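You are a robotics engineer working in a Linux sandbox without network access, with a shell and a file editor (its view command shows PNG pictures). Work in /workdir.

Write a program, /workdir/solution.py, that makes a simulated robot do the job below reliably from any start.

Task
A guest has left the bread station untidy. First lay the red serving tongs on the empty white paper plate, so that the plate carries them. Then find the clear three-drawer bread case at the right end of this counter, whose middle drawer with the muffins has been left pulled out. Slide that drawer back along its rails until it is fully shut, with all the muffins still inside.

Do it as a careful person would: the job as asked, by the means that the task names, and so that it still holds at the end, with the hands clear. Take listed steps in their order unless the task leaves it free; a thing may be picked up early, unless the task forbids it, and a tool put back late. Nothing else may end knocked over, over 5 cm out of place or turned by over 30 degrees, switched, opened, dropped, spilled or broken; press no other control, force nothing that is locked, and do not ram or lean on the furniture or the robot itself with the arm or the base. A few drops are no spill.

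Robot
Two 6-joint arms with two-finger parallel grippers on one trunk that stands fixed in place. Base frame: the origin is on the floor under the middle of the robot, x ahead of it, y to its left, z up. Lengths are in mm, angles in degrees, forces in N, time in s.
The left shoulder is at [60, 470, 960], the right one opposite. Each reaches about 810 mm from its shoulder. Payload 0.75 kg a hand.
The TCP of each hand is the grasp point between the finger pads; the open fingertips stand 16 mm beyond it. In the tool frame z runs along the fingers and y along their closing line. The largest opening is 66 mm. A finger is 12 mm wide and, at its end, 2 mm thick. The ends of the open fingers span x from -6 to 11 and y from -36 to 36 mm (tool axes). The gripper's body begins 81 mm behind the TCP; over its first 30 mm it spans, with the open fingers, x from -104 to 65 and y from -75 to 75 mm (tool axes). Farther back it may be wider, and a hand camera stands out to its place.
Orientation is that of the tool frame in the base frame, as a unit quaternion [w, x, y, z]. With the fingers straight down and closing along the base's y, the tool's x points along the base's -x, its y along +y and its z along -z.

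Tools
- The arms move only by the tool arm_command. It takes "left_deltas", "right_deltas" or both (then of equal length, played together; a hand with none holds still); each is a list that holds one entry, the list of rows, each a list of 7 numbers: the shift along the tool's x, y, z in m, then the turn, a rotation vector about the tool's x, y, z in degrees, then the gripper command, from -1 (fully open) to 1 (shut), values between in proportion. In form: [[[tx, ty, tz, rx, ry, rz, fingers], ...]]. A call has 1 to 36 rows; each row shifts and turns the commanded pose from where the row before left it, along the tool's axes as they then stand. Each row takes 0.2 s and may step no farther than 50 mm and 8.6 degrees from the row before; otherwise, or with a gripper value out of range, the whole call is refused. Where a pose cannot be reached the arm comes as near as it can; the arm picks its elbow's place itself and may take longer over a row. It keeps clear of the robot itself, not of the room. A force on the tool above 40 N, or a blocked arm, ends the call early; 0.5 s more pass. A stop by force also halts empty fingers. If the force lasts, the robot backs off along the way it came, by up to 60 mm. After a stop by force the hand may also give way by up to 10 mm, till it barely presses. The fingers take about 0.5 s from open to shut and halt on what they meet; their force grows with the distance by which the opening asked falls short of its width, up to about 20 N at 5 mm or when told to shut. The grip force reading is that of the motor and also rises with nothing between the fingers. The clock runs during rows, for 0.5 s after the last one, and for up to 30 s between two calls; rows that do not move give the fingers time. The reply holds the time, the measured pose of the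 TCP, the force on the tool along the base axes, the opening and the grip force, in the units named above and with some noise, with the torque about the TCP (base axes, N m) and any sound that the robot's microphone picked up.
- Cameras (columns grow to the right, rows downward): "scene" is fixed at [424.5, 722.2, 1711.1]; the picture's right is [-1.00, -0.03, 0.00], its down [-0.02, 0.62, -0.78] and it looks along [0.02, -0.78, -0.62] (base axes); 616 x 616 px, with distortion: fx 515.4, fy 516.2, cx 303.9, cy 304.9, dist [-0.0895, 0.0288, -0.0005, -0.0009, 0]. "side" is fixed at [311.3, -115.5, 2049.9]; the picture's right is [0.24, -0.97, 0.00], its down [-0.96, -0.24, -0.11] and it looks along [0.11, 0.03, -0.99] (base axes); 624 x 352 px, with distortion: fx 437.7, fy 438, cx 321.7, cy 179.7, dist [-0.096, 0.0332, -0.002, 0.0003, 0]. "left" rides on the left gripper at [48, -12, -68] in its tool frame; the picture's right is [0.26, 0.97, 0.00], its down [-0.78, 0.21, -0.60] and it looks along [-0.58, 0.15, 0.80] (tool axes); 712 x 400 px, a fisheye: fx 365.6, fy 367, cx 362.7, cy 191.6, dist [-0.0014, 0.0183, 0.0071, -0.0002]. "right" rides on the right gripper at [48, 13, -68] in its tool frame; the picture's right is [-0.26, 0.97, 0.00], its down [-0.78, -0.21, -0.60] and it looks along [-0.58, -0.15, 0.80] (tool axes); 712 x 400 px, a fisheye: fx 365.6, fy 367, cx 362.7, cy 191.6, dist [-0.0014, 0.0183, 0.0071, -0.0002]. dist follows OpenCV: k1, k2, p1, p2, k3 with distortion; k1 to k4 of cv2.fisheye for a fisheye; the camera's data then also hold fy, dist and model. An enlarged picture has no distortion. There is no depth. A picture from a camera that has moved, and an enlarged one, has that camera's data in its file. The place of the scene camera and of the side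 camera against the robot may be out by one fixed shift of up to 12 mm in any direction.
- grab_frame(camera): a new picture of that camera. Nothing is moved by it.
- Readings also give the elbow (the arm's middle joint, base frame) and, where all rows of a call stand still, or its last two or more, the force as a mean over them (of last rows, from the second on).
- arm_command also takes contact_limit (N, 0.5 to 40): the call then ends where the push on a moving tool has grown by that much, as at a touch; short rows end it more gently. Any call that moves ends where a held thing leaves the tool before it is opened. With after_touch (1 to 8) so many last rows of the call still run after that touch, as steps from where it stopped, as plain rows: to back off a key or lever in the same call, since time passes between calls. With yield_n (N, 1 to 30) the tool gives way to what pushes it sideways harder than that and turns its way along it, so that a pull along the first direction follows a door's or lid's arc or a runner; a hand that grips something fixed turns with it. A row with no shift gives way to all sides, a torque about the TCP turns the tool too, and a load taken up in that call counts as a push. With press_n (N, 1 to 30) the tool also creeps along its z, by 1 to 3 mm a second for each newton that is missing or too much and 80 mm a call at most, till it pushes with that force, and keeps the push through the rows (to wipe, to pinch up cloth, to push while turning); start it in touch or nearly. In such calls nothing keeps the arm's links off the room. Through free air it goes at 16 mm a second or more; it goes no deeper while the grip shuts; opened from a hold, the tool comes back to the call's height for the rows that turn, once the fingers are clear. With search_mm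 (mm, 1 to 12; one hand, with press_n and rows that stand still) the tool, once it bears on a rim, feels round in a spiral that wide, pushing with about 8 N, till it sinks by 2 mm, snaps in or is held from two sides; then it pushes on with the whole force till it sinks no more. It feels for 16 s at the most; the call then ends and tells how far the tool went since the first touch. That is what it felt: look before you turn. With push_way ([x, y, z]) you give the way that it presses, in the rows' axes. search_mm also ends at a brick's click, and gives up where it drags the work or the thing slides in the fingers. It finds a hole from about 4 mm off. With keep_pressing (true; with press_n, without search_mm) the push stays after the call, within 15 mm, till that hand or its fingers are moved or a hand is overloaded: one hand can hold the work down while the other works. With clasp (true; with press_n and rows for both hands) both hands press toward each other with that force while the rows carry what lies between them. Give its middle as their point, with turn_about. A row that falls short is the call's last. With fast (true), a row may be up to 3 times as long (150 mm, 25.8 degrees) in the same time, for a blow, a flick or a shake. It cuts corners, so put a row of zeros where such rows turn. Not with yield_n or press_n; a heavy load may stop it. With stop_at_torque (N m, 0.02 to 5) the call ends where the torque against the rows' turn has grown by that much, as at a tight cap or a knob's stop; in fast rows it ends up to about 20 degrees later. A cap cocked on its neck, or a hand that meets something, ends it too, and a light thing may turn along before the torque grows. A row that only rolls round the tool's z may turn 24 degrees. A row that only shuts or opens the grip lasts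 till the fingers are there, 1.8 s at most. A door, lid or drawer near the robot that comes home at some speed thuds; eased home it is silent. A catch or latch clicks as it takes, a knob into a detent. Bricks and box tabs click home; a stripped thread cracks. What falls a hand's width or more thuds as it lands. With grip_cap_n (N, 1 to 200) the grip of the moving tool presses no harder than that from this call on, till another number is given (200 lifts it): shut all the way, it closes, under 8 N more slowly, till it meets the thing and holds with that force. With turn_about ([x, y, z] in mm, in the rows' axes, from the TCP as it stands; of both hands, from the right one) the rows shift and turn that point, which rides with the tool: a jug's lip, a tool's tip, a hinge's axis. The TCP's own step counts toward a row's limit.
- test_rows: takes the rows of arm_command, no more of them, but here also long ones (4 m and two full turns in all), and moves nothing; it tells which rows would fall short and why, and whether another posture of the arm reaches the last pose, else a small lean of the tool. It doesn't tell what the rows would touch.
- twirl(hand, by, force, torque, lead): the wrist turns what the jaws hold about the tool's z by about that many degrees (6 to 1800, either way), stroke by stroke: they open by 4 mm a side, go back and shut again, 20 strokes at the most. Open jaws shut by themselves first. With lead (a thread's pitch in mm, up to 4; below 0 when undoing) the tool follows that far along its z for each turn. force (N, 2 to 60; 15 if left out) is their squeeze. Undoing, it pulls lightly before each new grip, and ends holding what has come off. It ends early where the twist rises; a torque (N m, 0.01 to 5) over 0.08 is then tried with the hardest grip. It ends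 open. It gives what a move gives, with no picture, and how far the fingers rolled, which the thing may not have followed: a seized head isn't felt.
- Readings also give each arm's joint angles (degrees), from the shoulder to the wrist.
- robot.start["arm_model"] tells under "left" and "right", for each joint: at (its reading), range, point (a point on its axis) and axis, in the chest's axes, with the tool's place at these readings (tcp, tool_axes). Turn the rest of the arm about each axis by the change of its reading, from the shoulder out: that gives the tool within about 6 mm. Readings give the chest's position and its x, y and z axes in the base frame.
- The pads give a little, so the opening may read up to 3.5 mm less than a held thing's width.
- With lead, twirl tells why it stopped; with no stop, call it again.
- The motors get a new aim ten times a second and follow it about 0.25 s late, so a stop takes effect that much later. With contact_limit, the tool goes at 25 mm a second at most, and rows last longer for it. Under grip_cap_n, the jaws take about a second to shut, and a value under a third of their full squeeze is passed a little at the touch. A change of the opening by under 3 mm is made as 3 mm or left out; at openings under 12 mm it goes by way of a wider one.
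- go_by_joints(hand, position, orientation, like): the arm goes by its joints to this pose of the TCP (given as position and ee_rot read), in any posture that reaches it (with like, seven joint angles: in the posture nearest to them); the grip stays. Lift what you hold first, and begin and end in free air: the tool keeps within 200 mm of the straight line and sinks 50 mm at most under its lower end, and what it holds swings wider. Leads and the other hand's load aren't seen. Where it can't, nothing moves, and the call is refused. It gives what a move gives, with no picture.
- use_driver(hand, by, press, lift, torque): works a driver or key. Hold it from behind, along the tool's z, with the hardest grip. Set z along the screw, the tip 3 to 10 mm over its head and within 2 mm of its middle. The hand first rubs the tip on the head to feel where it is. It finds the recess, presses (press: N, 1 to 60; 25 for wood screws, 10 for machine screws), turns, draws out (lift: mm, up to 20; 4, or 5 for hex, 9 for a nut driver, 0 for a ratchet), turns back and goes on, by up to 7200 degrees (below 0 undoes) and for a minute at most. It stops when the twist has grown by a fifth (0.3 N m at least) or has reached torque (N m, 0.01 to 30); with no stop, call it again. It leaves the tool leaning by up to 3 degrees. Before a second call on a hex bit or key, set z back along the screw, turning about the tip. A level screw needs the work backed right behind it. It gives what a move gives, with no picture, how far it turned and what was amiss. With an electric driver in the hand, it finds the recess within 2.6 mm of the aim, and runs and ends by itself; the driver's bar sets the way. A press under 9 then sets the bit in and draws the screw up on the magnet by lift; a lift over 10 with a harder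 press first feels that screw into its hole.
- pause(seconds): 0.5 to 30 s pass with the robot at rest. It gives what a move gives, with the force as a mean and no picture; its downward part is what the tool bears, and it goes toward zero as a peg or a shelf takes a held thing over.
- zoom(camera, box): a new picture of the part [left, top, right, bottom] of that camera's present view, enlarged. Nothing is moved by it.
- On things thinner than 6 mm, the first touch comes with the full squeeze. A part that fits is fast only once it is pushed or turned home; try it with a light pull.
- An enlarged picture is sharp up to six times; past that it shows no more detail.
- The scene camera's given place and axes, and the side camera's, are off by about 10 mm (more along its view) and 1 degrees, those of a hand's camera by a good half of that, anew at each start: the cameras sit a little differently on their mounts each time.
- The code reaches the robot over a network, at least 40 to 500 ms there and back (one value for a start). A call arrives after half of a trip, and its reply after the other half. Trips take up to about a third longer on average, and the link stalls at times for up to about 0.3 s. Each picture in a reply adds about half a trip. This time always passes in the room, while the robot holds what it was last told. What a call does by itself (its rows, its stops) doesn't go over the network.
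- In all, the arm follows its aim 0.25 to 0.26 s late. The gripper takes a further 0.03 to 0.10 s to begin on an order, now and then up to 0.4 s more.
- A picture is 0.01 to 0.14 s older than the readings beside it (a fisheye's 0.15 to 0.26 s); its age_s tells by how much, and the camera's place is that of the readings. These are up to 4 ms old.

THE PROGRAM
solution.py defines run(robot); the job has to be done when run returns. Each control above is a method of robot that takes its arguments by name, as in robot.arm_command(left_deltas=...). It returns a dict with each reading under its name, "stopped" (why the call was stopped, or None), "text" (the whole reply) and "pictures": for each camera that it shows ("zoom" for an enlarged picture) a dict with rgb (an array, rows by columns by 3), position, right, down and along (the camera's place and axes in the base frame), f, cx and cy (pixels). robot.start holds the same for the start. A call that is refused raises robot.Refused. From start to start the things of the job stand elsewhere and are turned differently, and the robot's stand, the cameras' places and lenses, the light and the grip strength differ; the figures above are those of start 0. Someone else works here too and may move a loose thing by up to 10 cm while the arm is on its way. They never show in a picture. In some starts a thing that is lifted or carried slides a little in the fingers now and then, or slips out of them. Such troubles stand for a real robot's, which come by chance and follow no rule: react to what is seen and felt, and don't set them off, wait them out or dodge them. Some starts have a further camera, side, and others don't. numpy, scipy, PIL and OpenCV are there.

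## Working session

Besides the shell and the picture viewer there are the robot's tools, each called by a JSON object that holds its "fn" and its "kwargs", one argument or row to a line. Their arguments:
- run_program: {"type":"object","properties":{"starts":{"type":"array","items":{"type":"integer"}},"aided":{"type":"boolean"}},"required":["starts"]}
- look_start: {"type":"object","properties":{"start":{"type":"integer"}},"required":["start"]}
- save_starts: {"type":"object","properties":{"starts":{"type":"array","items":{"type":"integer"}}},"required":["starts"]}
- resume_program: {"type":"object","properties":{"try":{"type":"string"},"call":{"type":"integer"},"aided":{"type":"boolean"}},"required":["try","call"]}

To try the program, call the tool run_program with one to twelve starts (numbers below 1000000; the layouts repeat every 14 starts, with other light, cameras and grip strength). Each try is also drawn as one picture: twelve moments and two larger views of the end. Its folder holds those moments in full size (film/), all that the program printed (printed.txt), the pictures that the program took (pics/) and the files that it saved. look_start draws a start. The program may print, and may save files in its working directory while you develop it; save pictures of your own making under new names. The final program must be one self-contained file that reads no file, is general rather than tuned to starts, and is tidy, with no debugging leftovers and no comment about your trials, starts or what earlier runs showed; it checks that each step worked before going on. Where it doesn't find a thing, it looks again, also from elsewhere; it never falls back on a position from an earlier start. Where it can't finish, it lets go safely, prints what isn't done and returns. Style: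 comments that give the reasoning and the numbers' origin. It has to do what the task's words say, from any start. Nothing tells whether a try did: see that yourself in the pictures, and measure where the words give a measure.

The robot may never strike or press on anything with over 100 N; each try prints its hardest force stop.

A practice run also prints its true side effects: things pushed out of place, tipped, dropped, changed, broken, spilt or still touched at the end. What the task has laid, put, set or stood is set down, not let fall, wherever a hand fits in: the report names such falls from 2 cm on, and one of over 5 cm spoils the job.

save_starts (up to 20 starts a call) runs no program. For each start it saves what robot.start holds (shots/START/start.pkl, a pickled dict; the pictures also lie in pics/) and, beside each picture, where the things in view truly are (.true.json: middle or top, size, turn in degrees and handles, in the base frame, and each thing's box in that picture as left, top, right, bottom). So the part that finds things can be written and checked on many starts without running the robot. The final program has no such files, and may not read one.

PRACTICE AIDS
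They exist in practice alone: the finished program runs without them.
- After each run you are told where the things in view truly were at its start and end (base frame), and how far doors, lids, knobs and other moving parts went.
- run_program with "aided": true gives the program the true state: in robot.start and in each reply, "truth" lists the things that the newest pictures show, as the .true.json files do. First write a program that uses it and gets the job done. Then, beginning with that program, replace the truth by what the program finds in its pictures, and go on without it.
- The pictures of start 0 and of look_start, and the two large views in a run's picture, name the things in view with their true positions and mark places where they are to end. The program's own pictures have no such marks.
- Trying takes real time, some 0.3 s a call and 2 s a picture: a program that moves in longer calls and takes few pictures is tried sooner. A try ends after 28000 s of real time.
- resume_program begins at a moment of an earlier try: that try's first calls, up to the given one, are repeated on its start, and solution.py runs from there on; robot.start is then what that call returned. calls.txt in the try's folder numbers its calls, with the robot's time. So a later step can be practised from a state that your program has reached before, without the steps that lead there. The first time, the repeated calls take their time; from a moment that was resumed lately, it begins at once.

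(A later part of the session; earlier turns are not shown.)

```bash
cd /workdir && sed -n 1,420p solution.py
```

```text
"""Tidy the bread station: lay the tongs on the paper plate, then shut the muffin drawer.

Lengths are in mm, angles in degrees, forces in N; positions are in the base frame.

A fixed camera gives the lay of the counter, but is off by 2 to 4 cm as a whole. The hand camera,
calibrated on the fingertips in its own picture, guides the grasp. Where the tongs then are, by
the arm and by the fixed camera, ties the two together for the way to the plate.

The tongs are squeezed shut at their middle, carried low, and lowered till the plate bears them;
this is repeated from a fresh look till a picture shows them on the plate. Then the right hand's
shut fingertips ease the drawer home till its catch clicks.
"""
import itertools
from collections import namedtuple
from dataclasses import dataclass

import cv2
import numpy as np
from scipy.ndimage import map_coordinates
from scipy.optimize import least_squares
from scipy.spatial.transform import Rotation

UP = np.array([0.0, 0.0, 1.0])

# Sizes of the station's things, measured in rectified pictures.
COUNTER_Z = 865.0
PLATE_RADIUS = 108.0
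PLATE_RIM_Z = COUNTER_Z + 17.0
HOLDER_HALF = 55.0                  # the orange holder behind the plate is square
HOLDER_TOP_Z = COUNTER_Z + 200.0
MUFFIN_Z = COUNTER_Z + 258.0        # where a muffin's cap is widest
MUFFIN_PITCH = (88.0, 92.0)         # between rows (along the rails) and between columns
MUFFIN_RADIUS = 38.0
PANE_AHEAD = 52.0                   # from the front row's middle to the drawer's clear front
HANDLE_Z = COUNTER_Z + 231.0
CASE_DEPTH = 248.0                  # from the counter's edge to the case's front

# The tongs' frame: x runs from the hinge towards the blades, z is up when they lie on their side.
# Its origin is the grip point, near their centre of weight, where they are 42 mm wide and so
# leave 12 mm on either side in the open hand.
HINGE_X = -110.0
TONGS_Z = COUNTER_Z + 15.0          # they rest on the 30 mm high hinge knobs and blades
ON_PLATE_Z = TONGS_Z + 14.0         # across the plate, their arms rest on its rim
TONGS_SPREAD = 7.0                  # each arm swings in by this angle when they are squeezed shut


class Trouble(Exception):
    """A step can't be finished; the message says what isn't done."""


class Setback(Trouble):
    """A step went wrong in a way that a fresh look and another try may mend."""


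def unit(angle):
    """The level unit vector(s) at this heading."""
    a = np.radians(angle)
    return np.stack([np.cos(a), np.sin(a), np.zeros_like(a)], axis=-1)


def heading_of(vector):
    return np.degrees(np.arctan2(vector[..., 1], vector[..., 0]))


def wrap(angle):
    return (angle + 180.0) % 360.0 - 180.0


def apart(a, b):
    """The level distance between places."""
    return np.linalg.norm(np.asarray(a)[..., :2] - np.asarray(b)[..., :2], axis=-1)


def turned(angle):
    """The rotation matrix for a turn about the vertical."""
    return Rotation.from_euler("z", angle, degrees=True).as_matrix()


# ---------------------------------------------------------------------------------------------
# Pictures

# Things are searched for in plan views: pictures redrawn as seen from straight above, with
# 2 mm cells, over all of the counter that either arm can reach. Rows run along x, columns along y.
CELL = 2.0
PLAN_X = np.arange(200.0, 900.0, CELL)
PLAN_Y = np.arange(-900.0, 800.0, CELL)

# What a search gives. Scores run from 0 to 1; the least that each search accepts lies between what
# a partly hidden thing scores and what the best look-alike does.
Find = namedtuple("Find", "score place heading")


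def smooth(image, sigma):
    return cv2.GaussianBlur(np.asarray(image, np.float32), (0, 0), sigma)


def ramp(value, low, high):
    """0 at low, 1 at high, even in between."""
    return np.clip((value - low) / (high - low), 0.0, 1.0).astype(np.float32)


class View:
    """One picture with its camera, freed of its colour cast."""

    def __init__(self, picture):
        self.origin = np.array(picture["position"], float)
        self.axes = np.array([picture[k] for k in ("right", "down", "along")], float)
        self.focal = np.array([picture["f"], picture.get("fy", picture["f"])], float)
        self.centre = np.array([picture["cx"], picture["cy"]], float)
        self.dist = np.array(picture.get("dist", np.zeros(5)), float)
        self.fisheye = picture.get("model") == "fisheye"

        # The bright, nearly colourless pixels are the counter and the plate: make them grey.
        rgb = smooth(picture["rgb"], 0.6) + 1.0
        self.glare = rgb.mean(axis=2) > 251.0       # burnt out, but for the grain
        sample = rgb[::3, ::3].reshape(-1, 3)
        level = sample.mean(axis=1)
        pale = np.ptp(sample, axis=1) < 0.3 * level
        pale &= level >= np.percentile(level[pale] if pale.any() else level, 60)
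        grey = sample[pale] if pale.any() else np.full((1, 3), 150.0)
        self.rgb = rgb * np.median(grey.mean(axis=1, keepdims=True) / grey, axis=0).astype(np.float32)
        self.size = np.array(rgb.shape[1::-1])
        self.light = self.rgb.mean(axis=2) / np.float32(np.median(grey))    # 1 on the counter

        r, g, b = cv2.split(self.rgb)
        self.strength = (r - b) / (r + b + 12.0)    # 0 for grey; 12 keeps dark grain out of it
        # The hue stays the same where a thin part blends with grey. It is about 0.03 for the
        # tongs, 0.24 for the holder, 0.35 for the dark muffins and 0.6 for the light ones.
        self.hue = (g - b) / np.maximum(r - b, 4.0)

    def red(self):
        """The tongs' red. From afar their arms are two pixels thin, and so only half as strong."""
        strong = ramp(self.strength, 0.12, 0.36) if self.fisheye else ramp(self.strength, 0.07, 0.24)
        return strong * ramp(self.hue, 0.19, 0.12) * ramp(self.hue, -0.3, -0.15)

    def robot(self):
        """The robot is dark and colourless. What it covers counts as unseen, not as absent."""
        return ramp(self.light, 0.55, 0.42) * ramp(self.strength, 0.25, 0.15)

    def pixels(self, points):
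        """Column and row of each point; far outside the picture for one behind the camera."""
        c = (np.asarray(points, float) - self.origin) @ self.axes.T
        off = np.maximum(np.hypot(c[..., 0], c[..., 1]), 1e-9)
        angle = np.arctan2(off, c[..., 2])
        k = self.dist
        if self.fisheye:
            a2 = np.minimum(angle, 1.5) ** 2
            radius = angle * (1 + a2 * (k[0] + a2 * (k[1] + a2 * (k[2] + a2 * k[3]))))
        else:
            # The tangential terms come to a fraction of a pixel and are left out.
            radius = np.tan(np.minimum(angle, 1.4))
            r2 = np.minimum(radius, 1.5) ** 2
            radius = radius * (1 + r2 * (k[0] + r2 * (k[1] + r2 * k[4])))
        return c[..., :2] * (radius / off)[..., None] * self.focal + self.centre

    def on_level(self, point, z):
        """The point at the height z that the camera sees in line with this one."""
        return point + (self.origin - point) * (z - point[2]) / (self.origin[2] - point[2])

    def plan(self, z, *images):
        """Plan views of these images on the level z, and which cells the picture covers."""
        x, y = np.meshgrid(PLAN_X, PLAN_Y, indexing="ij")
        uv = self.pixels(np.stack([x, y, np.full_like(x, z)], axis=-1)).astype(np.float32)
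        inside = ((uv >= 1) & (uv <= self.size - 2)).all(axis=-1)
        return [cv2.remap(np.asarray(i, np.float32), uv, None, cv2.INTER_LINEAR) * inside
                for i in images] + [inside]


def stencil(half):
    """The x and y offsets of the cells of a square kernel that reaches this far."""
    steps = np.arange(-int(half / CELL), int(half / CELL) + 1) * CELL
    return np.meshgrid(steps, steps, indexing="ij")


def correlate(image, kernel):
    return cv2.filter2D(image, -1, kernel.astype(np.float32), borderType=cv2.BORDER_CONSTANT)


def cells_within(radius, place):
    """The cells of a plan view that lie this near to a place."""
    return np.hypot(PLAN_X[:, None] - place[0], PLAN_Y - place[1]) < radius


def peak(score, z, heading=0.0):
    """The best cell of a plan view of scores."""
    i, j = np.unravel_index(np.argmax(score), score.shape)
    return Find(float(score[i, j]), np.array([PLAN_X[i], PLAN_Y[j], z]), float(heading))


def best_of(finds, least):
    """The best of these finds, or None if it scores too little."""
    best = max(finds, key=lambda find: find.score)
    return best if best.score > least else None


def slopes(view, z):
    """Plan views of the direction in which the picture brightens, 1 long at any clear edge."""
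    light, inside = view.plan(z, view.light)
    level = smooth(np.log(light + 0.1), 0.9)
    gx, gy = np.gradient(level)
    # 1.2 % a cell is a little over the grain; the picture's own border is no edge.
    scale = cv2.erode(inside.astype(np.uint8), np.ones((9, 9), np.uint8)) / np.sqrt(gx ** 2 + gy ** 2 + 0.012 ** 2)
    return (gx * scale).astype(np.float32), (gy * scale).astype(np.float32)


def find_plate(view, near=None):
    """The plate's centre: a circle of its size that is brighter inside than out.

    The robot, the tongs and glare may hide its rim. Near a known place, within the 10 cm by which it
    may have been moved, a third of the rim will do; elsewhere shading on the counter would pass for that.
    """
    gx, gy = slopes(view, PLATE_RIM_Z)
    covered, glare, inside = view.plan(PLATE_RIM_Z, np.maximum(view.robot(), view.red()), view.glare)
    glare = cv2.erode(glare, np.ones((3, 3), np.uint8))
    free = (1.0 - cv2.dilate(covered, np.ones((7, 7), np.uint8))) * (1.0 - glare) * inside
    allowed, share = (1.0, 0.85) if near is None else (cells_within(130.0, near), 0.35)
    x, y = stencil(PLATE_RADIUS + 15)
    radius = np.maximum(np.hypot(x, y), 1.0)
    found = []
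    for scale in np.linspace(0.955, 1.045, 7):      # the camera's distance is off by up to 4 %
        ring = np.exp(-0.5 * ((radius - scale * PLATE_RADIUS) / 1.5) ** 2)
        ring /= ring.sum()
        score = -correlate(gx * free, ring * x / radius) - correlate(gy * free, ring * y / radius)
        found.append(peak(allowed * score / np.maximum(correlate(free, ring), share), PLATE_RIM_Z))
    return best_of(found, 0.59 if near is None else 0.65)


def find_edge(view, plate):
    """A point on the counter's front edge; the heading points into the counter.

    It is the long straight line, 4 to 26 cm before the plate's middle, behind which it is brighter.
    """
    gx, gy = slopes(view, COUNTER_Z)
    inside, = view.plan(COUNTER_Z)
    depth, along = np.meshgrid(np.arange(-260.0, -40.0, CELL), np.arange(-450.0, 500.0, 5.0), indexing="ij")
    found = []
    for heading in np.arange(-14.0, 14.1, 0.25):    # the robot faces the counter
        inward, left = unit(heading), unit(heading + 90)
        p = plate + depth[..., None] * inward + along[..., None] * left
        cells = np.float32((p[..., 1::-1] - [PLAN_Y[0], PLAN_X[0]]) / CELL)
        step, shown = (cv2.remap(np.float32(image), cells, None, cv2.INTER_LINEAR)
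                       for image in (gx * inward[0] + gy * inward[1], inside))
        # A hand camera has little more than half of that length in view.
        score = (np.maximum(step, 0) ** 3).mean(axis=1) / np.maximum(shown.mean(axis=1), 0.6)
        found.append(Find(score.max(), plate + depth[np.argmax(score), 0] * inward, heading))
    return best_of(found, 0.55)


def find_holder(view, plate, heading):
    """The middle of the holder's foot: the upright box that best fills the orange behind the plate."""
    orange = ramp(view.strength, 0.4, 0.55) * ramp(view.hue, 0.33, 0.29) * ramp(view.hue, 0.05, 0.12)
    orange, _ = view.plan(COUNTER_Z, orange)
    # Seen on the counter's level, the box reaches from its foot to the shadow of its top.
    square = np.array([[a, b, 0.0] for a in (-1, 1) for b in (-1, 1)]) @ turned(heading).T * HOLDER_HALF
    grow = (view.origin[2] - COUNTER_Z) / (view.origin[2] - HOLDER_TOP_Z)
    behind = plate + (PLATE_RADIUS + HOLDER_HALF) * unit(heading)
    lean = (behind - view.origin) * (grow - 1)
    outline = np.vstack([square, square * grow + lean])[:, :2]
    half = int(np.abs(outline).max() / CELL) + 12
    shape = np.zeros((2 * half + 1, 2 * half + 1), np.uint8)
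    cv2.fillConvexPoly(shape, cv2.convexHull(np.int32(outline[:, ::-1] / CELL + half + 0.5)), 1)
    kernel = 2.0 * shape - cv2.dilate(shape, np.ones((17, 17), np.uint8))
    # Farther off there is wood of much the same colour. From the right, the drawer hides half the box.
    score = cells_within(180.0, behind) * correlate(orange, kernel / shape.sum())
    return best_of([peak(score, COUNTER_Z, heading)], 0.22)


def find_muffins(view, heading):
    """The middle of the muffins' front row: they stand in rows of four, light and dark in turn."""
    baked = ramp(view.strength, 0.13, 0.22) * ramp(view.hue, 0.24, 0.3)
    light, dark, _ = view.plan(MUFFIN_Z, baked * ramp(view.hue, 0.48, 0.56) * ramp(view.light, 0.45, 0.6),
                               baked * ramp(view.hue, 0.5, 0.44) * ramp(view.light, 0.8, 0.65))
    x, y = stencil(280)
    found = []
    for angle in heading + np.arange(-4.0, 4.1, 2.0):
        inward, left = unit(angle), unit(angle + 90)
        u, v = x * inward[0] + y * inward[1], x * left[0] + y * left[1]
        fields = np.zeros((2,) + x.shape)
        # The case hides the third row from most sides, so it counts for little.
        for row, weight in enumerate((1.0, 0.8, 0.2)):
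            for column in range(4):
                cap = np.hypot(u - row * MUFFIN_PITCH[0], v - (column - 1.5) * MUFFIN_PITCH[1]) < MUFFIN_RADIUS
                fields[(row + column) % 2] += weight * cap
        fields /= fields[0].sum()
        for a, b in ((light, dark), (dark, light)):
            # Both kinds must be in their places: bagels or wood alone give no score.
            score = np.minimum(correlate(a - b, fields[0]) - correlate(a, fields[1]) * 0.3,
                               correlate(b - a, fields[1]) - correlate(b, fields[0]) * 0.3)
            found.append(peak(score, MUFFIN_Z, angle))
    return best_of(found, 0.4)


# ---------------------------------------------------------------------------------------------
# The tongs in a picture

# Sections through an arm's red parts: distance from the hinge, distance from the middle line,
# half thickness and half height. Bare steel lies between the sleeve and the blade.
SLEEVE = [(19, 7.5, 2.6, 8.5), (55, 11.7, 2.6, 8.3), (91, 16.0, 2.6, 8.0), (127, 20.2, 2.6, 7.8),
          (163, 24.5, 2.6, 7.5)]
BLADE = [(208, 30.0, 2.0, 4.5), (226, 32.2, 2.5, 11.0), (242, 33.8, 2.5, 14.0), (256, 33.8, 2.0, 10.5),
         (263, 33.5, 1.0, 3.0)]

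# How far a guess at the tongs may be off (sideways, in height, in tilt, in heading). A fixed camera
# is too far away to tell height or tilt; the hand, and its camera, is off level by some degrees.
FAR_SLACK = (30.0, 1.0, 1.0, 10.0)
NEAR_SLACK = (30.0, 15.0, 4.0, 8.0)


def tongs_parts(closing=0.0):
    """The red of the tongs as convex pieces of 16 points each, their arms swung in by closing."""
    ring = unit(np.arange(8) * 45.0 + 22.5)
    parts = []
    for side in (1, -1):
        swing = turned(-side * closing)
        for sections in (SLEEVE, BLADE):
            loops = [np.array([s, side * y, 0]) + ring[:, [2, 0, 1]] * [0, thick, high] / ring[0, 0]
                     for s, y, thick, high in sections]
            parts += [np.vstack(pair) @ swing.T for pair in zip(loops, loops[1:])]
        parts.append(np.vstack([8.3 * ring + [0, 0, side * z] for z in (10.5, 14.5)]))     # hinge knob
    parts.append(np.vstack([7.5 * ring + [-13, 0, z] for z in (-1.5, 1.5)]))               # hanging ring
    return np.array(parts) + [HINGE_X, 0, 0]


@dataclass
class Tongs:
    """Where the tongs were seen, and how well."""
    place: np.ndarray
    axes: np.ndarray
    match: float = 0.0      # overlap of the red that is seen with the red that is expected
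    seen: float = 0.0       # share of their length that is in view and uncovered

    @property
    def heading(self):
        return float(heading_of(self.axes[:, 0]))

    @property
    def sure(self):
        """Open, level tongs match other red things, such as the holder's utensils, by 0.7 at most."""
        return self.match > 0.8 and self.seen > 0.25

    def level(self):
        return Tongs(self.place, turned(self.heading))


def tongs_guesses(view, z, allowed):
    """The three likeliest places of open tongs at this height, from a search over all headings."""
    red, _ = view.plan(z, smooth(view.red(), 1.0))
    red = np.minimum(smooth(red, 1.5) * 2.5, 1.0)   # thin from above, broad from aside: count both alike
    parts = tongs_parts()
    half = int(175 / CELL)
    found = []
    for heading in np.arange(-180.0, 180.0, 4.0):
        shape = np.zeros((2 * half + 1, 2 * half + 1), np.uint8)
        for part in parts @ turned(heading).T:
            cv2.fillConvexPoly(shape, cv2.convexHull(np.int32(part[:, 1::-1] / CELL + half + 0.5)), 1)
        # Red must lie on the arms and not 12 to 24 mm beside them, as it does in a broad patch.
        away = cv2.distanceTransform(1 - shape, cv2.DIST_L2, 3) * CELL
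        beside = (away > 12) & (away < 24)
        found.append(peak(allowed * correlate(red, shape / shape.sum() - beside / beside.sum()), z, heading))
    guesses = []
    for _, place, heading in sorted(found, key=lambda find: -find.score):
        if all(abs(wrap(heading - g.heading)) > 25 or apart(place, g.place) > 40 for g in guesses):
            guesses.append(Tongs(place, turned(heading)))
    return guesses[:3]


def fit_tongs(view, guess, slack, closing=0.0, blurs=(8.0, 4.0, 1.5)):
    """Move the model from a guess till its outline covers the red in the picture.

    slack is how far the guess may be off: (sideways, in height, in tilt, in heading). Both outlines
    are blurred, first much and then little (in mm), which draws the model in from afar.
    """
    parts = tongs_parts(closing)
    red, free = view.red(), 1.0 - view.robot()
    scale = view.focal[0] / np.linalg.norm(guess.place - view.origin)   # pixels a millimetre
    spread = np.array([slack[0], slack[0], slack[1], slack[2], slack[2], slack[3]], float)

    def pose(x):
        return guess.place + x[:3], Rotation.from_rotvec(x[3:], degrees=True).as_matrix() @ guess.axes

    def outline(x, corner, shape, shrink):
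        place, axes = pose(x)
        # Drawn twice as fine and then averaged, so that it follows steps of under a pixel.
        canvas = np.zeros((2 * shape[0], 2 * shape[1]), np.uint8)
        uv = (view.pixels(parts @ axes.T + place) - corner + 0.5) * 2 / shrink - 0.5
        for part in np.int32(np.clip(uv, -4000, 4000) * 16):
            cv2.fillConvexPoly(canvas, cv2.convexHull(part), 255, cv2.LINE_8, 4)
        return cv2.resize(canvas, shape[::-1], interpolation=cv2.INTER_AREA).astype(np.float32) / 255

    x = np.zeros(6)
    for blur in blurs:
        sigma = max(blur * scale, 1.0)
        shrink = max(1, int(sigma / 2))
        place, axes = pose(x)
        uv = view.pixels(parts @ axes.T + place).reshape(-1, 2)
        low = np.clip(uv.min(axis=0) - 3 * sigma - 4, 0, view.size).astype(int)
        cells = (np.clip(uv.max(axis=0) + 3 * sigma + 4, 0, view.size).astype(int) - low) // shrink
        if cells.min() < 4:
            return Tongs(*pose(x))
        window = np.s_[low[1]:low[1] + cells[1] * shrink, low[0]:low[0] + cells[0] * shrink]
        want, known = (cv2.resize(i[window], tuple(cells), interpolation=cv2.INTER_AREA) for i in (red, free))
        # Being off by about the blur costs as much as 30 times the slack would.
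        weight = 30.0 / np.sqrt((smooth(want * known, sigma / shrink) ** 2).sum() + 1e-3)

        def misfit(x):
            error = smooth((outline(x, low, want.shape, shrink) - want) * known, sigma / shrink)
            return np.concatenate([error[::2, ::2].ravel() * 2 * weight, x / spread])

        def gradient(x):
            steps = np.diag([0.5, 0.5, 0.5, 1.0, 1.0, 0.3]) * blur
            return np.array([(misfit(x + s) - misfit(x - s)) / (2 * s.sum()) for s in steps]).T

        x = least_squares(misfit, x, gradient, x_scale=blur, max_nfev=10, ftol=3e-3).x

    # Stood on end or moved far in height, the model would fit any red streak.
    if abs(x[2]) > 50.0 or np.hypot(x[3], x[4]) > 22.0:
        return Tongs(*pose(x))
    drawn = outline(x, low, want.shape, shrink)
    near = cv2.dilate(drawn, np.ones((3, 3), np.uint8), iterations=int(12 * scale / shrink) + 1)
    drawn, want = (smooth(i * known, sigma / shrink) for i in (drawn, want * near))
```

```bash
cd /workdir && sed -n 420,830p solution.py
```

```text
    drawn, want = (smooth(i * known, sigma / shrink) for i in (drawn, want * near))
    match = (drawn * want).sum() / np.sqrt((drawn ** 2).sum() * (want ** 2).sum() + 1e-6)
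    place, axes = pose(x)
    uv = view.pixels(parts.mean(axis=1) @ axes.T + place).astype(np.float32)
    seen = cv2.remap(np.maximum(free, red), uv[None], None, cv2.INTER_LINEAR).mean()
    return Tongs(place, axes, float(match), float(seen))


def find_tongs(view, expected=None):
    """The open tongs, or None. If they aren't just where expected, they were moved by 10 cm at most."""
    slack, fits = NEAR_SLACK if view.fisheye else FAR_SLACK, []
    if expected is None:
        guesses = tongs_guesses(view, TONGS_Z, 1.0)
    else:
        fits.append(fit_tongs(view, expected.level(), slack))
        if fits[0].sure and fits[0].match > 0.9:
            return fits[0]
        guesses = tongs_guesses(view, expected.place[2], cells_within(200.0, expected.place))
    fits += [fit_tongs(view, guess, slack) for guess in guesses]
    return max((fit for fit in fits if fit.sure), key=lambda fit: fit.match + 0.1 * fit.seen, default=None)


# ---------------------------------------------------------------------------------------------
# The hand camera's true place

# The outline of an open finger's end as the hand camera sees it, in the tool frame: a point on its
# outer edge, the tip's two corners, a point on its inner edge. The other finger mirrors it in y.
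FINGER_OUTLINE = np.array([[12.6, 40.7, -2.0], [8.7, 33.4, 16.0], [-1.0, 33.0, 16.0], [-4.4, 33.0, -3.0]])


def mount_error(view, position, axes):
    """(score, shift in the tool frame) of the hand camera against its given place.

    It is off by 5 to 10 mm, most of the room the tongs have between the fingers. The shift that
    lays the open fingers' outline on the edges in the picture takes that out.
    """
    points, tangents = [], []
    for side in (1, -1):
        corners = FINGER_OUTLINE * [1, side, 1]
        for a, b in zip(corners, corners[1:]):
            points += list(np.linspace(a, b, 9)[1:-1])
            tangents += [side * (b - a) / np.linalg.norm(b - a)] * 7
    points, tangents = position + np.array(points) @ axes.T, np.array(tangents) @ axes.T
    along = view.pixels(points + tangents) - view.pixels(points)
    along /= np.linalg.norm(along, axis=1, keepdims=True)

    shift = np.zeros(3)
    for step, count, blur in ((1.25, 13, 2.5), (0.3, 5, 1.0)):
        gy, gx = np.gradient(smooth(np.log(view.light + 0.1), blur))
        scale = 1.0 / np.sqrt(gx ** 2 + gy ** 2 + (0.15 / blur) ** 2)   # any clear edge counts alike
        steps = np.arange(-count, count + 1) * step
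        shifts = shift + np.stack(np.meshgrid(steps, steps, steps), axis=-1).reshape(-1, 3)
        column, row = np.clip(view.pixels(points - (shifts @ axes.T)[:, None]), 0, view.size - 1).transpose(2, 0, 1)
        across = [map_coordinates(g * scale, [row, column], order=1) for g in (gx, gy)]
        score = (across[1] * along[:, 0] - across[0] * along[:, 1]).mean(axis=1)
        shift = shifts[np.argmax(score)]
    return float(score.max()), shift


# ---------------------------------------------------------------------------------------------
# The station as a whole

class Station:
    """Where the things on the counter are, and which camera showed each."""

    def __init__(self):
        self.places, self.headings, self.cameras = {}, {}, {}

    def enter(self, name, camera, find):
        self.places[name], self.headings[name], self.cameras[name] = find.place, find.heading, camera

    def shift(self, camera, by):
        """Move all that this camera showed."""
        for name in self.places:
            if self.cameras[name] == camera:
                self.places[name] = self.places[name] + by

    @property
    def heading(self):
        """Into the counter, and so along the drawer's rails."""
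        return self.headings["counter"]

    def local(self, points):
        """Points in the counter's frame: depth behind its edge, way along it to the left, and height."""
        return (points - self.places["counter"] * [1, 1, 0]) @ turned(self.heading)

    def placed(self, local):
        return local @ turned(self.heading).T + self.places["counter"] * [1, 1, 0]

    def gap(self, points):
        """The distance from each point to the nearest obstacle."""
        points = self.local(points)
        return np.min([np.linalg.norm(np.maximum(np.maximum(low - points, points - high), 0), axis=-1)
                       for low, high in self.obstacles()], axis=0)

    def obstacles(self):
        """Boxes, as their low and high corners in the counter's frame."""
        (deep, aside, _), (row, middle, _) = (self.local(self.places[name]) for name in ("holder", "muffins"))
        pane, half = row - PANE_AHEAD - 6.0, HOLDER_HALF + 3.0
        return np.array([
            [(285, -3000, 0), (900, 3000, COUNTER_Z + 195)],                                # the toasters
            [(deep - half, aside - half, 0), (900, aside + half, COUNTER_Z + 310)],         # holder and utensils
            [(CASE_DEPTH, middle - 220, 0), (900, middle + 220, 2000)],                     # the case
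            [(pane, middle - 205, HANDLE_Z - 45), (900, middle + 205, HANDLE_Z + 150)],     # the drawer
            [(pane - 40, middle - 60, HANDLE_Z - 12), (900, middle + 60, HANDLE_Z + 12)]])  # its handle


# ---------------------------------------------------------------------------------------------
# Planning
#
# A pose is (x, y, z, heading, tilt, lean): the fingers point forward along the heading by the tilt
# from straight down, and close across it; planned poses have no lean, so they close level.
# Headings aren't wrapped along a way, so that the wrist turns through the side on which it can.

SHOULDERS = {"left": np.array([60.0, 470.0, 960.0]), "right": np.array([60.0, -470.0, 960.0])}
UPPER_ARM, FOREARM, WRIST_TO_TCP = 306.0, 300.0, 200.0      # from the arm model's joint points
FINGERS_DOWN = np.array([-1.0, 1.0, -1.0])                  # the tool's axes at no heading or tilt
STRIDE = np.array([1.0, 1.0, 1.0, 3.0, 3.0, 3.0])           # along a way, a degree counts as 3 mm
# With the wrist this far from the shoulder, the elbow's lever has shrunk to 78 mm, and its
# friction of about 3 N m reads as the 40 N at which the arm stops.
WRIST_REACH = 585.0

# Balls (x, y, z, radius) in the tool frame that cover the hand above its fingertips: the fingers,
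# the body, the camera, the bracket opposite it and the wrist.
HAND_BALLS = np.array([(0, 34, 0, 14), (0, -34, 0, 14), (0, 40, -45, 26), (0, -40, -45, 26),
                       (0, 45, -100, 38), (0, -45, -100, 38), (40, 0, -88, 30), (-82, 0, -118, 42),
                       (0, 0, -155, 45), (0, 0, -200, 45)], float)

# Tilting the hand lengthens the reach. So do gripping the tongs short of their middle, gripping them
# askew, and laying their middle short of the plate's; these are used only as far as needed.
TILTS = (0.0, 10.0, 20.0, 26.0, 32.0, 37.0)     # from 45 on, the camera would touch the tongs
# (short, skew): 17 mm towards the blades, or 10 degrees, use up 4 of the 20 mm to spare in the hand.
GRIP_STYLES = ((0, 0), (17, 0), (34, 0), (0, 10), (17, 10), (34, 10), (0, 18), (17, 18))
GOALS_SHORT = (0.0, 10.0, 20.0, 30.0)           # the plate's flat floor is 75 mm in radius

GRIP_ABOVE = 5.0                        # TCP over the tongs' axis: the fingertips end 3 mm above the counter
LOOK_HEIGHTS = (115.0, 70.0, 38.0)      # from 38 mm over the grip, the fingertips clear the tongs
# Blades that droop by 12 degrees still pass over the plate's rim, yet the tongs are under 5 cm above it.
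CARRY_HEIGHT = 60.0

# heading is the hand's; flip is 0 with the blades ahead of it and 180 with the hinge.
Grip = namedtuple("Grip", "side heading flip tilt short skew")


def tool_axes(poses):
    """The tool's x, y and z axes, as the columns of a matrix for each pose."""
    turns = Rotation.from_euler("ZYX", poses[..., 3:].reshape(-1, 3) * [1, -1, 1], degrees=True)
    return turns.as_matrix().reshape(poses.shape[:-1] + (3, 3)) * FINGERS_DOWN


def pose_of(place, axes, near):
    """The pose with these tool axes; its angles are those nearest to another pose's."""
    angles = Rotation.from_matrix(axes * FINGERS_DOWN).as_euler("ZYX", degrees=True) * [1, -1, 1]
    return np.concatenate([place, near[3:] + wrap(angles - near[3:])])


def pose_at(place, heading, tilt):
    poses = np.zeros(np.broadcast_shapes(np.shape(place)[:-1], np.shape(heading)) + (6,))
    poses[..., :3], poses[..., 3], poses[..., 4] = place, heading, tilt
    return poses


def raised(poses, height, back=0.0):
    """The poses lifted by height and drawn back against their heading."""
    poses = np.array(poses, float)
    poses[..., :3] += height * UP - back * unit(poses[..., 3])
    return poses


def above(pose, height):
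    """A pose on the way down to a grip; the higher ones stand back, so the camera sees the grip."""
    slope = np.tan(np.radians(pose[..., 4:5] + 15.0))
    return raised(pose, height, max(height - LOOK_HEIGHTS[-1], 0.0) * slope)


def carried(pose, level=TONGS_Z + GRIP_ABOVE + CARRY_HEIGHT):
    """The pose on the level at which the tongs are carried."""
    return raised(pose, level - pose[2])


def bearing(side, place):
    return heading_of(np.asarray(place)[..., :3] - SHOULDERS[side])


def tucked(side, angle):
    """The home pose, swung round the shoulder: high, and short of everything on the counter.

    Sideways it reaches 8 cm farther, which keeps the elbow from the wall beside the robot.
    """
    radius = 240.0 + 80.0 * ramp(np.abs(angle), 25.0, 70.0)
    return pose_at(SHOULDERS[side] + radius[..., None] * unit(angle) + 197.0 * UP, angle, 0.0)


def holding(grip, places, headings):
    """The poses of a hand with this grip on tongs whose middle is at these places."""
    outward = bearing(grip.side, places)
    return raised(pose_at(places, outward + wrap(headings - outward), grip.tilt), GRIP_ABOVE, grip.short)


def taking(grip, places, headings):
    """The same before the fingers close, which turns the tongs into line with a hand that is askew."""
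    poses = holding(grip, places, headings)
    poses[..., 3] += np.clip(bearing(grip.side, poses) - poses[..., 3], -grip.skew, grip.skew)
    return poses


def between(a, b, step):
    """Evenly spaced poses after a, up to b."""
    count = int(np.ceil(max(np.linalg.norm((b - a) * STRIDE) / step, 1)))
    return np.linspace(a, b, count + 1)[1:]


def joints(side, poses):
    """Where the elbow and the wrist are at these poses; the elbow stands over the line to the wrist."""
    wrist = poses[..., :3] - WRIST_TO_TCP * tool_axes(poses)[..., 2]
    span = wrist - SHOULDERS[side]
    length = np.linalg.norm(span, axis=-1, keepdims=True)
    along = (UPPER_ARM ** 2 - FOREARM ** 2 + length ** 2) / (2 * length)
    rise = np.sqrt(np.maximum(UPPER_ARM ** 2 - along ** 2, 0))
    return SHOULDERS[side] + (along * span + rise * np.cross(span, unit(heading_of(span) + 90))) / length, wrist


def nodded(side, pose, height):
    """The pose lifted by the shoulder alone, with the other joints at rest."""
    span, outward = pose[:3] - SHOULDERS[side], bearing(side, joints(side, pose)[1])
    turn = Rotation.from_rotvec(unit(outward - 90.0) * height / (span @ unit(outward))).as_matrix()
    return pose_of(SHOULDERS[side] + turn @ span, turn @ tool_axes(pose), pose)


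def room(side, poses, station, laden=False):
    """The least margin at each pose: to things, to the end of the reach and to the wrist's limits.

    Margins are scaled so that 20 is comfortable for each kind, and 0 is the limit.
    """
    def direction(vectors):
        return vectors / (np.linalg.norm(vectors, axis=-1, keepdims=True) + 1e-9)

    def angle(a, b):
        return np.degrees(np.arccos(np.clip((a * b).sum(axis=-1), -1, 1)))

    place, axes = poses[..., :3], tool_axes(poses)
    elbow, wrist = joints(side, poses)
    outward, forearm = bearing(side, wrist), direction(wrist - elbow)
    bend, pivot = angle(forearm, axes[..., 2]), direction(np.cross(forearm, axes[..., 2]))
    # The wrist bends to 126 degrees and is awkward when nearly straight; its two rolls end at 175.
    margins = [WRIST_REACH - np.linalg.norm(wrist - SHOULDERS[side], axis=-1),
               3 * (bend - 12), 2 * (120 - bend), 110 - angle(pivot, unit(outward + 90)),
               160 - angle(pivot, axes[..., 1]), 150 - np.abs(poses[..., 3] - outward)]

    balls = [place[..., None, :] + HAND_BALLS[:, :3] @ axes.swapaxes(-1, -2),
             wrist[..., None, :] - np.array([[80.0], [160.0], [240.0]]) * forearm[..., None, :]]
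    radii = [HAND_BALLS[:, 3], [40.0] * 3]
    if laden:
        # Shut tongs, long enough either way that it doesn't matter which end is ahead.
        balls.append(place[..., None, :] + np.linspace(-140, 150, 9)[:, None] * unit(poses[..., None, 3]))
        radii.append([15.0] * 9)
        # Their weight stays well over the counter, should they slip out.
        margins.append(station.local(place)[..., 0] - 40.0)
    gaps = station.gap(np.concatenate(balls, axis=-2)) - np.concatenate(radii)
    return np.min(margins + [0.6 * (gaps.min(axis=-1) - 5.0)], axis=0)


def blade_room(places, headings, station):
    """The margin of the blades, once the tongs lie open at these places: they are to lean on nothing."""
    tips = [places + (BLADE[-1][0] + HINGE_X) * unit(headings) + BLADE[-1][1] * unit(headings + side)
            for side in (90.0, -90.0)]
    return station.gap(np.array(tips)).min(axis=0) - 15.0       # they come to lie that far off the plan


def worry(margin):
    """What a margin costs: 1 at the limit, next to nothing from 30 on."""
    return np.exp(-np.maximum(margin, -100.0) / 10.0)


def stand_room(side, poses, station, laden=False):
    """The room at these poses on the counter, and all the way to them from the tucked pose."""
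    way = [above(poses, height) for height in (0.0,) + LOOK_HEIGHTS]
    start = tucked(side, bearing(side, way[-1]))
    way += [way[-1] + share * (start - way[-1]) for share in (0.2, 0.4, 0.7)]
    margin = room(side, np.stack(way), station).min(axis=0)
    return np.minimum(margin, room(side, poses, station, True)) if laden else margin


def best_way(side, start, end, station):
    """(room, via) of the best way for the held tongs: straight or bent, turning early or late."""
    vias = []
    for share in (0.0, 0.35, 0.7):
        on_line = (start + share * (end - start))[:3]
        straight = station.local(on_line)[0]
        for depth in (straight, 75.0, 120.0):
            place = on_line + (depth - straight) * unit(station.heading)
            vias += [pose_at(place, start[3] + turn * (end[3] - start[3]), start[4]) for turn in (share, 0, 1)]
    ways = np.concatenate([np.linspace(start, vias, 9), np.linspace(vias, end, 9)])
    margins = room(side, ways, station, True)
    # Where the tongs were found close to something, that counts only once they could be clear of it.
    gone = np.linalg.norm((ways - start) * STRIDE, axis=-1)
    margins = (margins + max(10.0 - margins[0, 0], 0.0) * ramp(gone, 100.0, 0.0)).min(axis=0)
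    detour = np.linalg.norm(np.diff(ways[..., :4], axis=0), axis=-1).sum(axis=0)
    best = np.argmin(worry(margins) + 0.001 * detour)
    return margins[best], vias[best]


@dataclass
class Leg:
    """One arm takes the tongs, carries them and lays them down with their middle at the goal."""
    cost: float
    margin: float
    grip: Grip
    start: np.ndarray
    end: np.ndarray
    goal: np.ndarray

    @property
    def onto_plate(self):
        return self.goal[2] == ON_PLATE_Z


def grips_on(heading, sides=tuple(SHOULDERS), flips=(0.0, 180.0)):
    """The grips on tongs that lie along this heading."""
    return [Grip(side, heading + flip, flip, tilt, *style)
            for side in sides for flip in flips for tilt in TILTS for style in GRIP_STYLES]


def awkwardness(grip):
    """Among equals, a middling tilt and a straight grip in the middle are best.

    A grip towards the hinge counts twice, as it lets the long end droop.
    """
    tightness = abs(grip.short) / 17.0 * (1.0 if wrap(grip.flip) else 2.0) + grip.skew / 10.0
    return 0.0007 * (grip.tilt - 20.0) ** 2 + 0.3 * tightness + 0.06 * tightness ** 2


def plate_goals(station):
    """(places, the hand's headings, costs) of the ways in which the tongs may lie on the plate."""
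    headings, short = (a.ravel() for a in np.meshgrid(np.arange(-180.0, 180.0, 10.0), GOALS_SHORT))
    places = station.places["plate"] - short[:, None] * unit(headings)
    places[:, 2] = ON_PLATE_Z
    return places, headings, (short / 21.0) ** 2


def relay_goals(station):
    """The same for free spots on the counter; their cost is that of a further leg to the plate."""
    depth, along, headings = (a.ravel() for a in np.meshgrid(
        (75.0, 115.0, 155.0), np.arange(140.0, 420.0, 35.0), np.arange(-180.0, 180.0, 15.0)))
    plate = station.places["plate"]
    places = station.placed(np.stack([depth, station.local(plate)[1] + along, np.full_like(depth, TONGS_Z)], -1))
    # Open, the tongs are up to 75 mm wide; they are to lie 25 mm clear of the plate.
    axis = places + np.linspace(-120, 120, 7)[:, None, None] * unit(headings)
    free = apart(axis, plate).min(axis=0) > PLATE_RADIUS + 60
    places, headings = places[free], headings[free]
    on_plate, turns, extra = plate_goals(station)
    onward = []
    for grip in (grip for grip in grips_on(0.0) if not grip.skew):
        at_plate = stand_room(grip.side, holding(grip, on_plate, turns), station, True)
        at_spots = stand_room(grip.side, holding(grip, places, headings + grip.heading), station)
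        # The tongs come to lie a centimetre off the spot; the end counts twice, as it does in a leg.
        onward.append(worry(at_spots - 10.0) + (2 * worry(at_plate) + extra).min() + awkwardness(grip))
    return places, headings, np.min(onward, axis=0)


def best_leg(station, place, grips, goals):
    """The best leg with one of these grips, from tongs at this place to one of these goals."""
    places, headings, extra = goals
    legs = []
    for grip in grips:
        start, ends = taking(grip, place, grip.heading), holding(grip, places, headings)
        at_start, at_ends = stand_room(grip.side, start, station), stand_room(grip.side, ends, station, True)
        at_rest = blade_room(places, headings + grip.flip, station)
        # Among equals, take the shortest turn and way.
        costs = (worry(at_start) + worry(at_ends) + worry(at_rest) + extra + awkwardness(grip)
                 + 0.0005 * apart(ends, start) + 0.002 * np.abs(ends[:, 3] - start[3]))
        legs += [Leg(costs[i], min(at_start, at_ends[i]), grip, start, ends[i], places[i])
                 for i in np.argsort(costs)[:8]]

    # The way between can only add to the cost, so it is worked out for the cheapest legs alone.
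    best = None
    for leg in sorted(legs, key=lambda leg: leg.cost):
        if best and leg.cost >= best.cost:
            break
        margin, _ = best_way(leg.grip.side, carried(leg.start), carried(leg.end), station)
        leg.cost, leg.margin = leg.cost + worry(margin), min(leg.margin, margin)
        if not best or leg.cost < best.cost:
            best = leg
    return best


def plan_leg(station, place, grips):
    """The next leg: onto the plate, or, where that is too tight, to a free spot for another grip."""
    direct = best_leg(station, place, grips, plate_goals(station))
    if direct.margin >= 5.0:
        return direct
    relay = best_leg(station, place, grips, relay_goals(station))
    return relay if relay.cost + 1.0 < direct.cost else direct      # handling them twice is a risk too


# ---------------------------------------------------------------------------------------------
# Moving

RISING_LEAD = 20.0      # sag and the shoulder's friction: the command's height over a rising tool


class Arm:
    """One arm. Its soft joints stick up to 35 mm short of a command, so fine moves go by the readings."""

    def __init__(self, robot, side):
        self.robot, self.side = robot, side
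        self.fingers = -1.0
        self.aim = np.zeros(6)
        self.read(robot.start)
        self.aim = self.pose.copy()         # the commanded pose
        self.mount = (0.5, np.zeros(3))     # the best score of mount_error so far, and its shift
```

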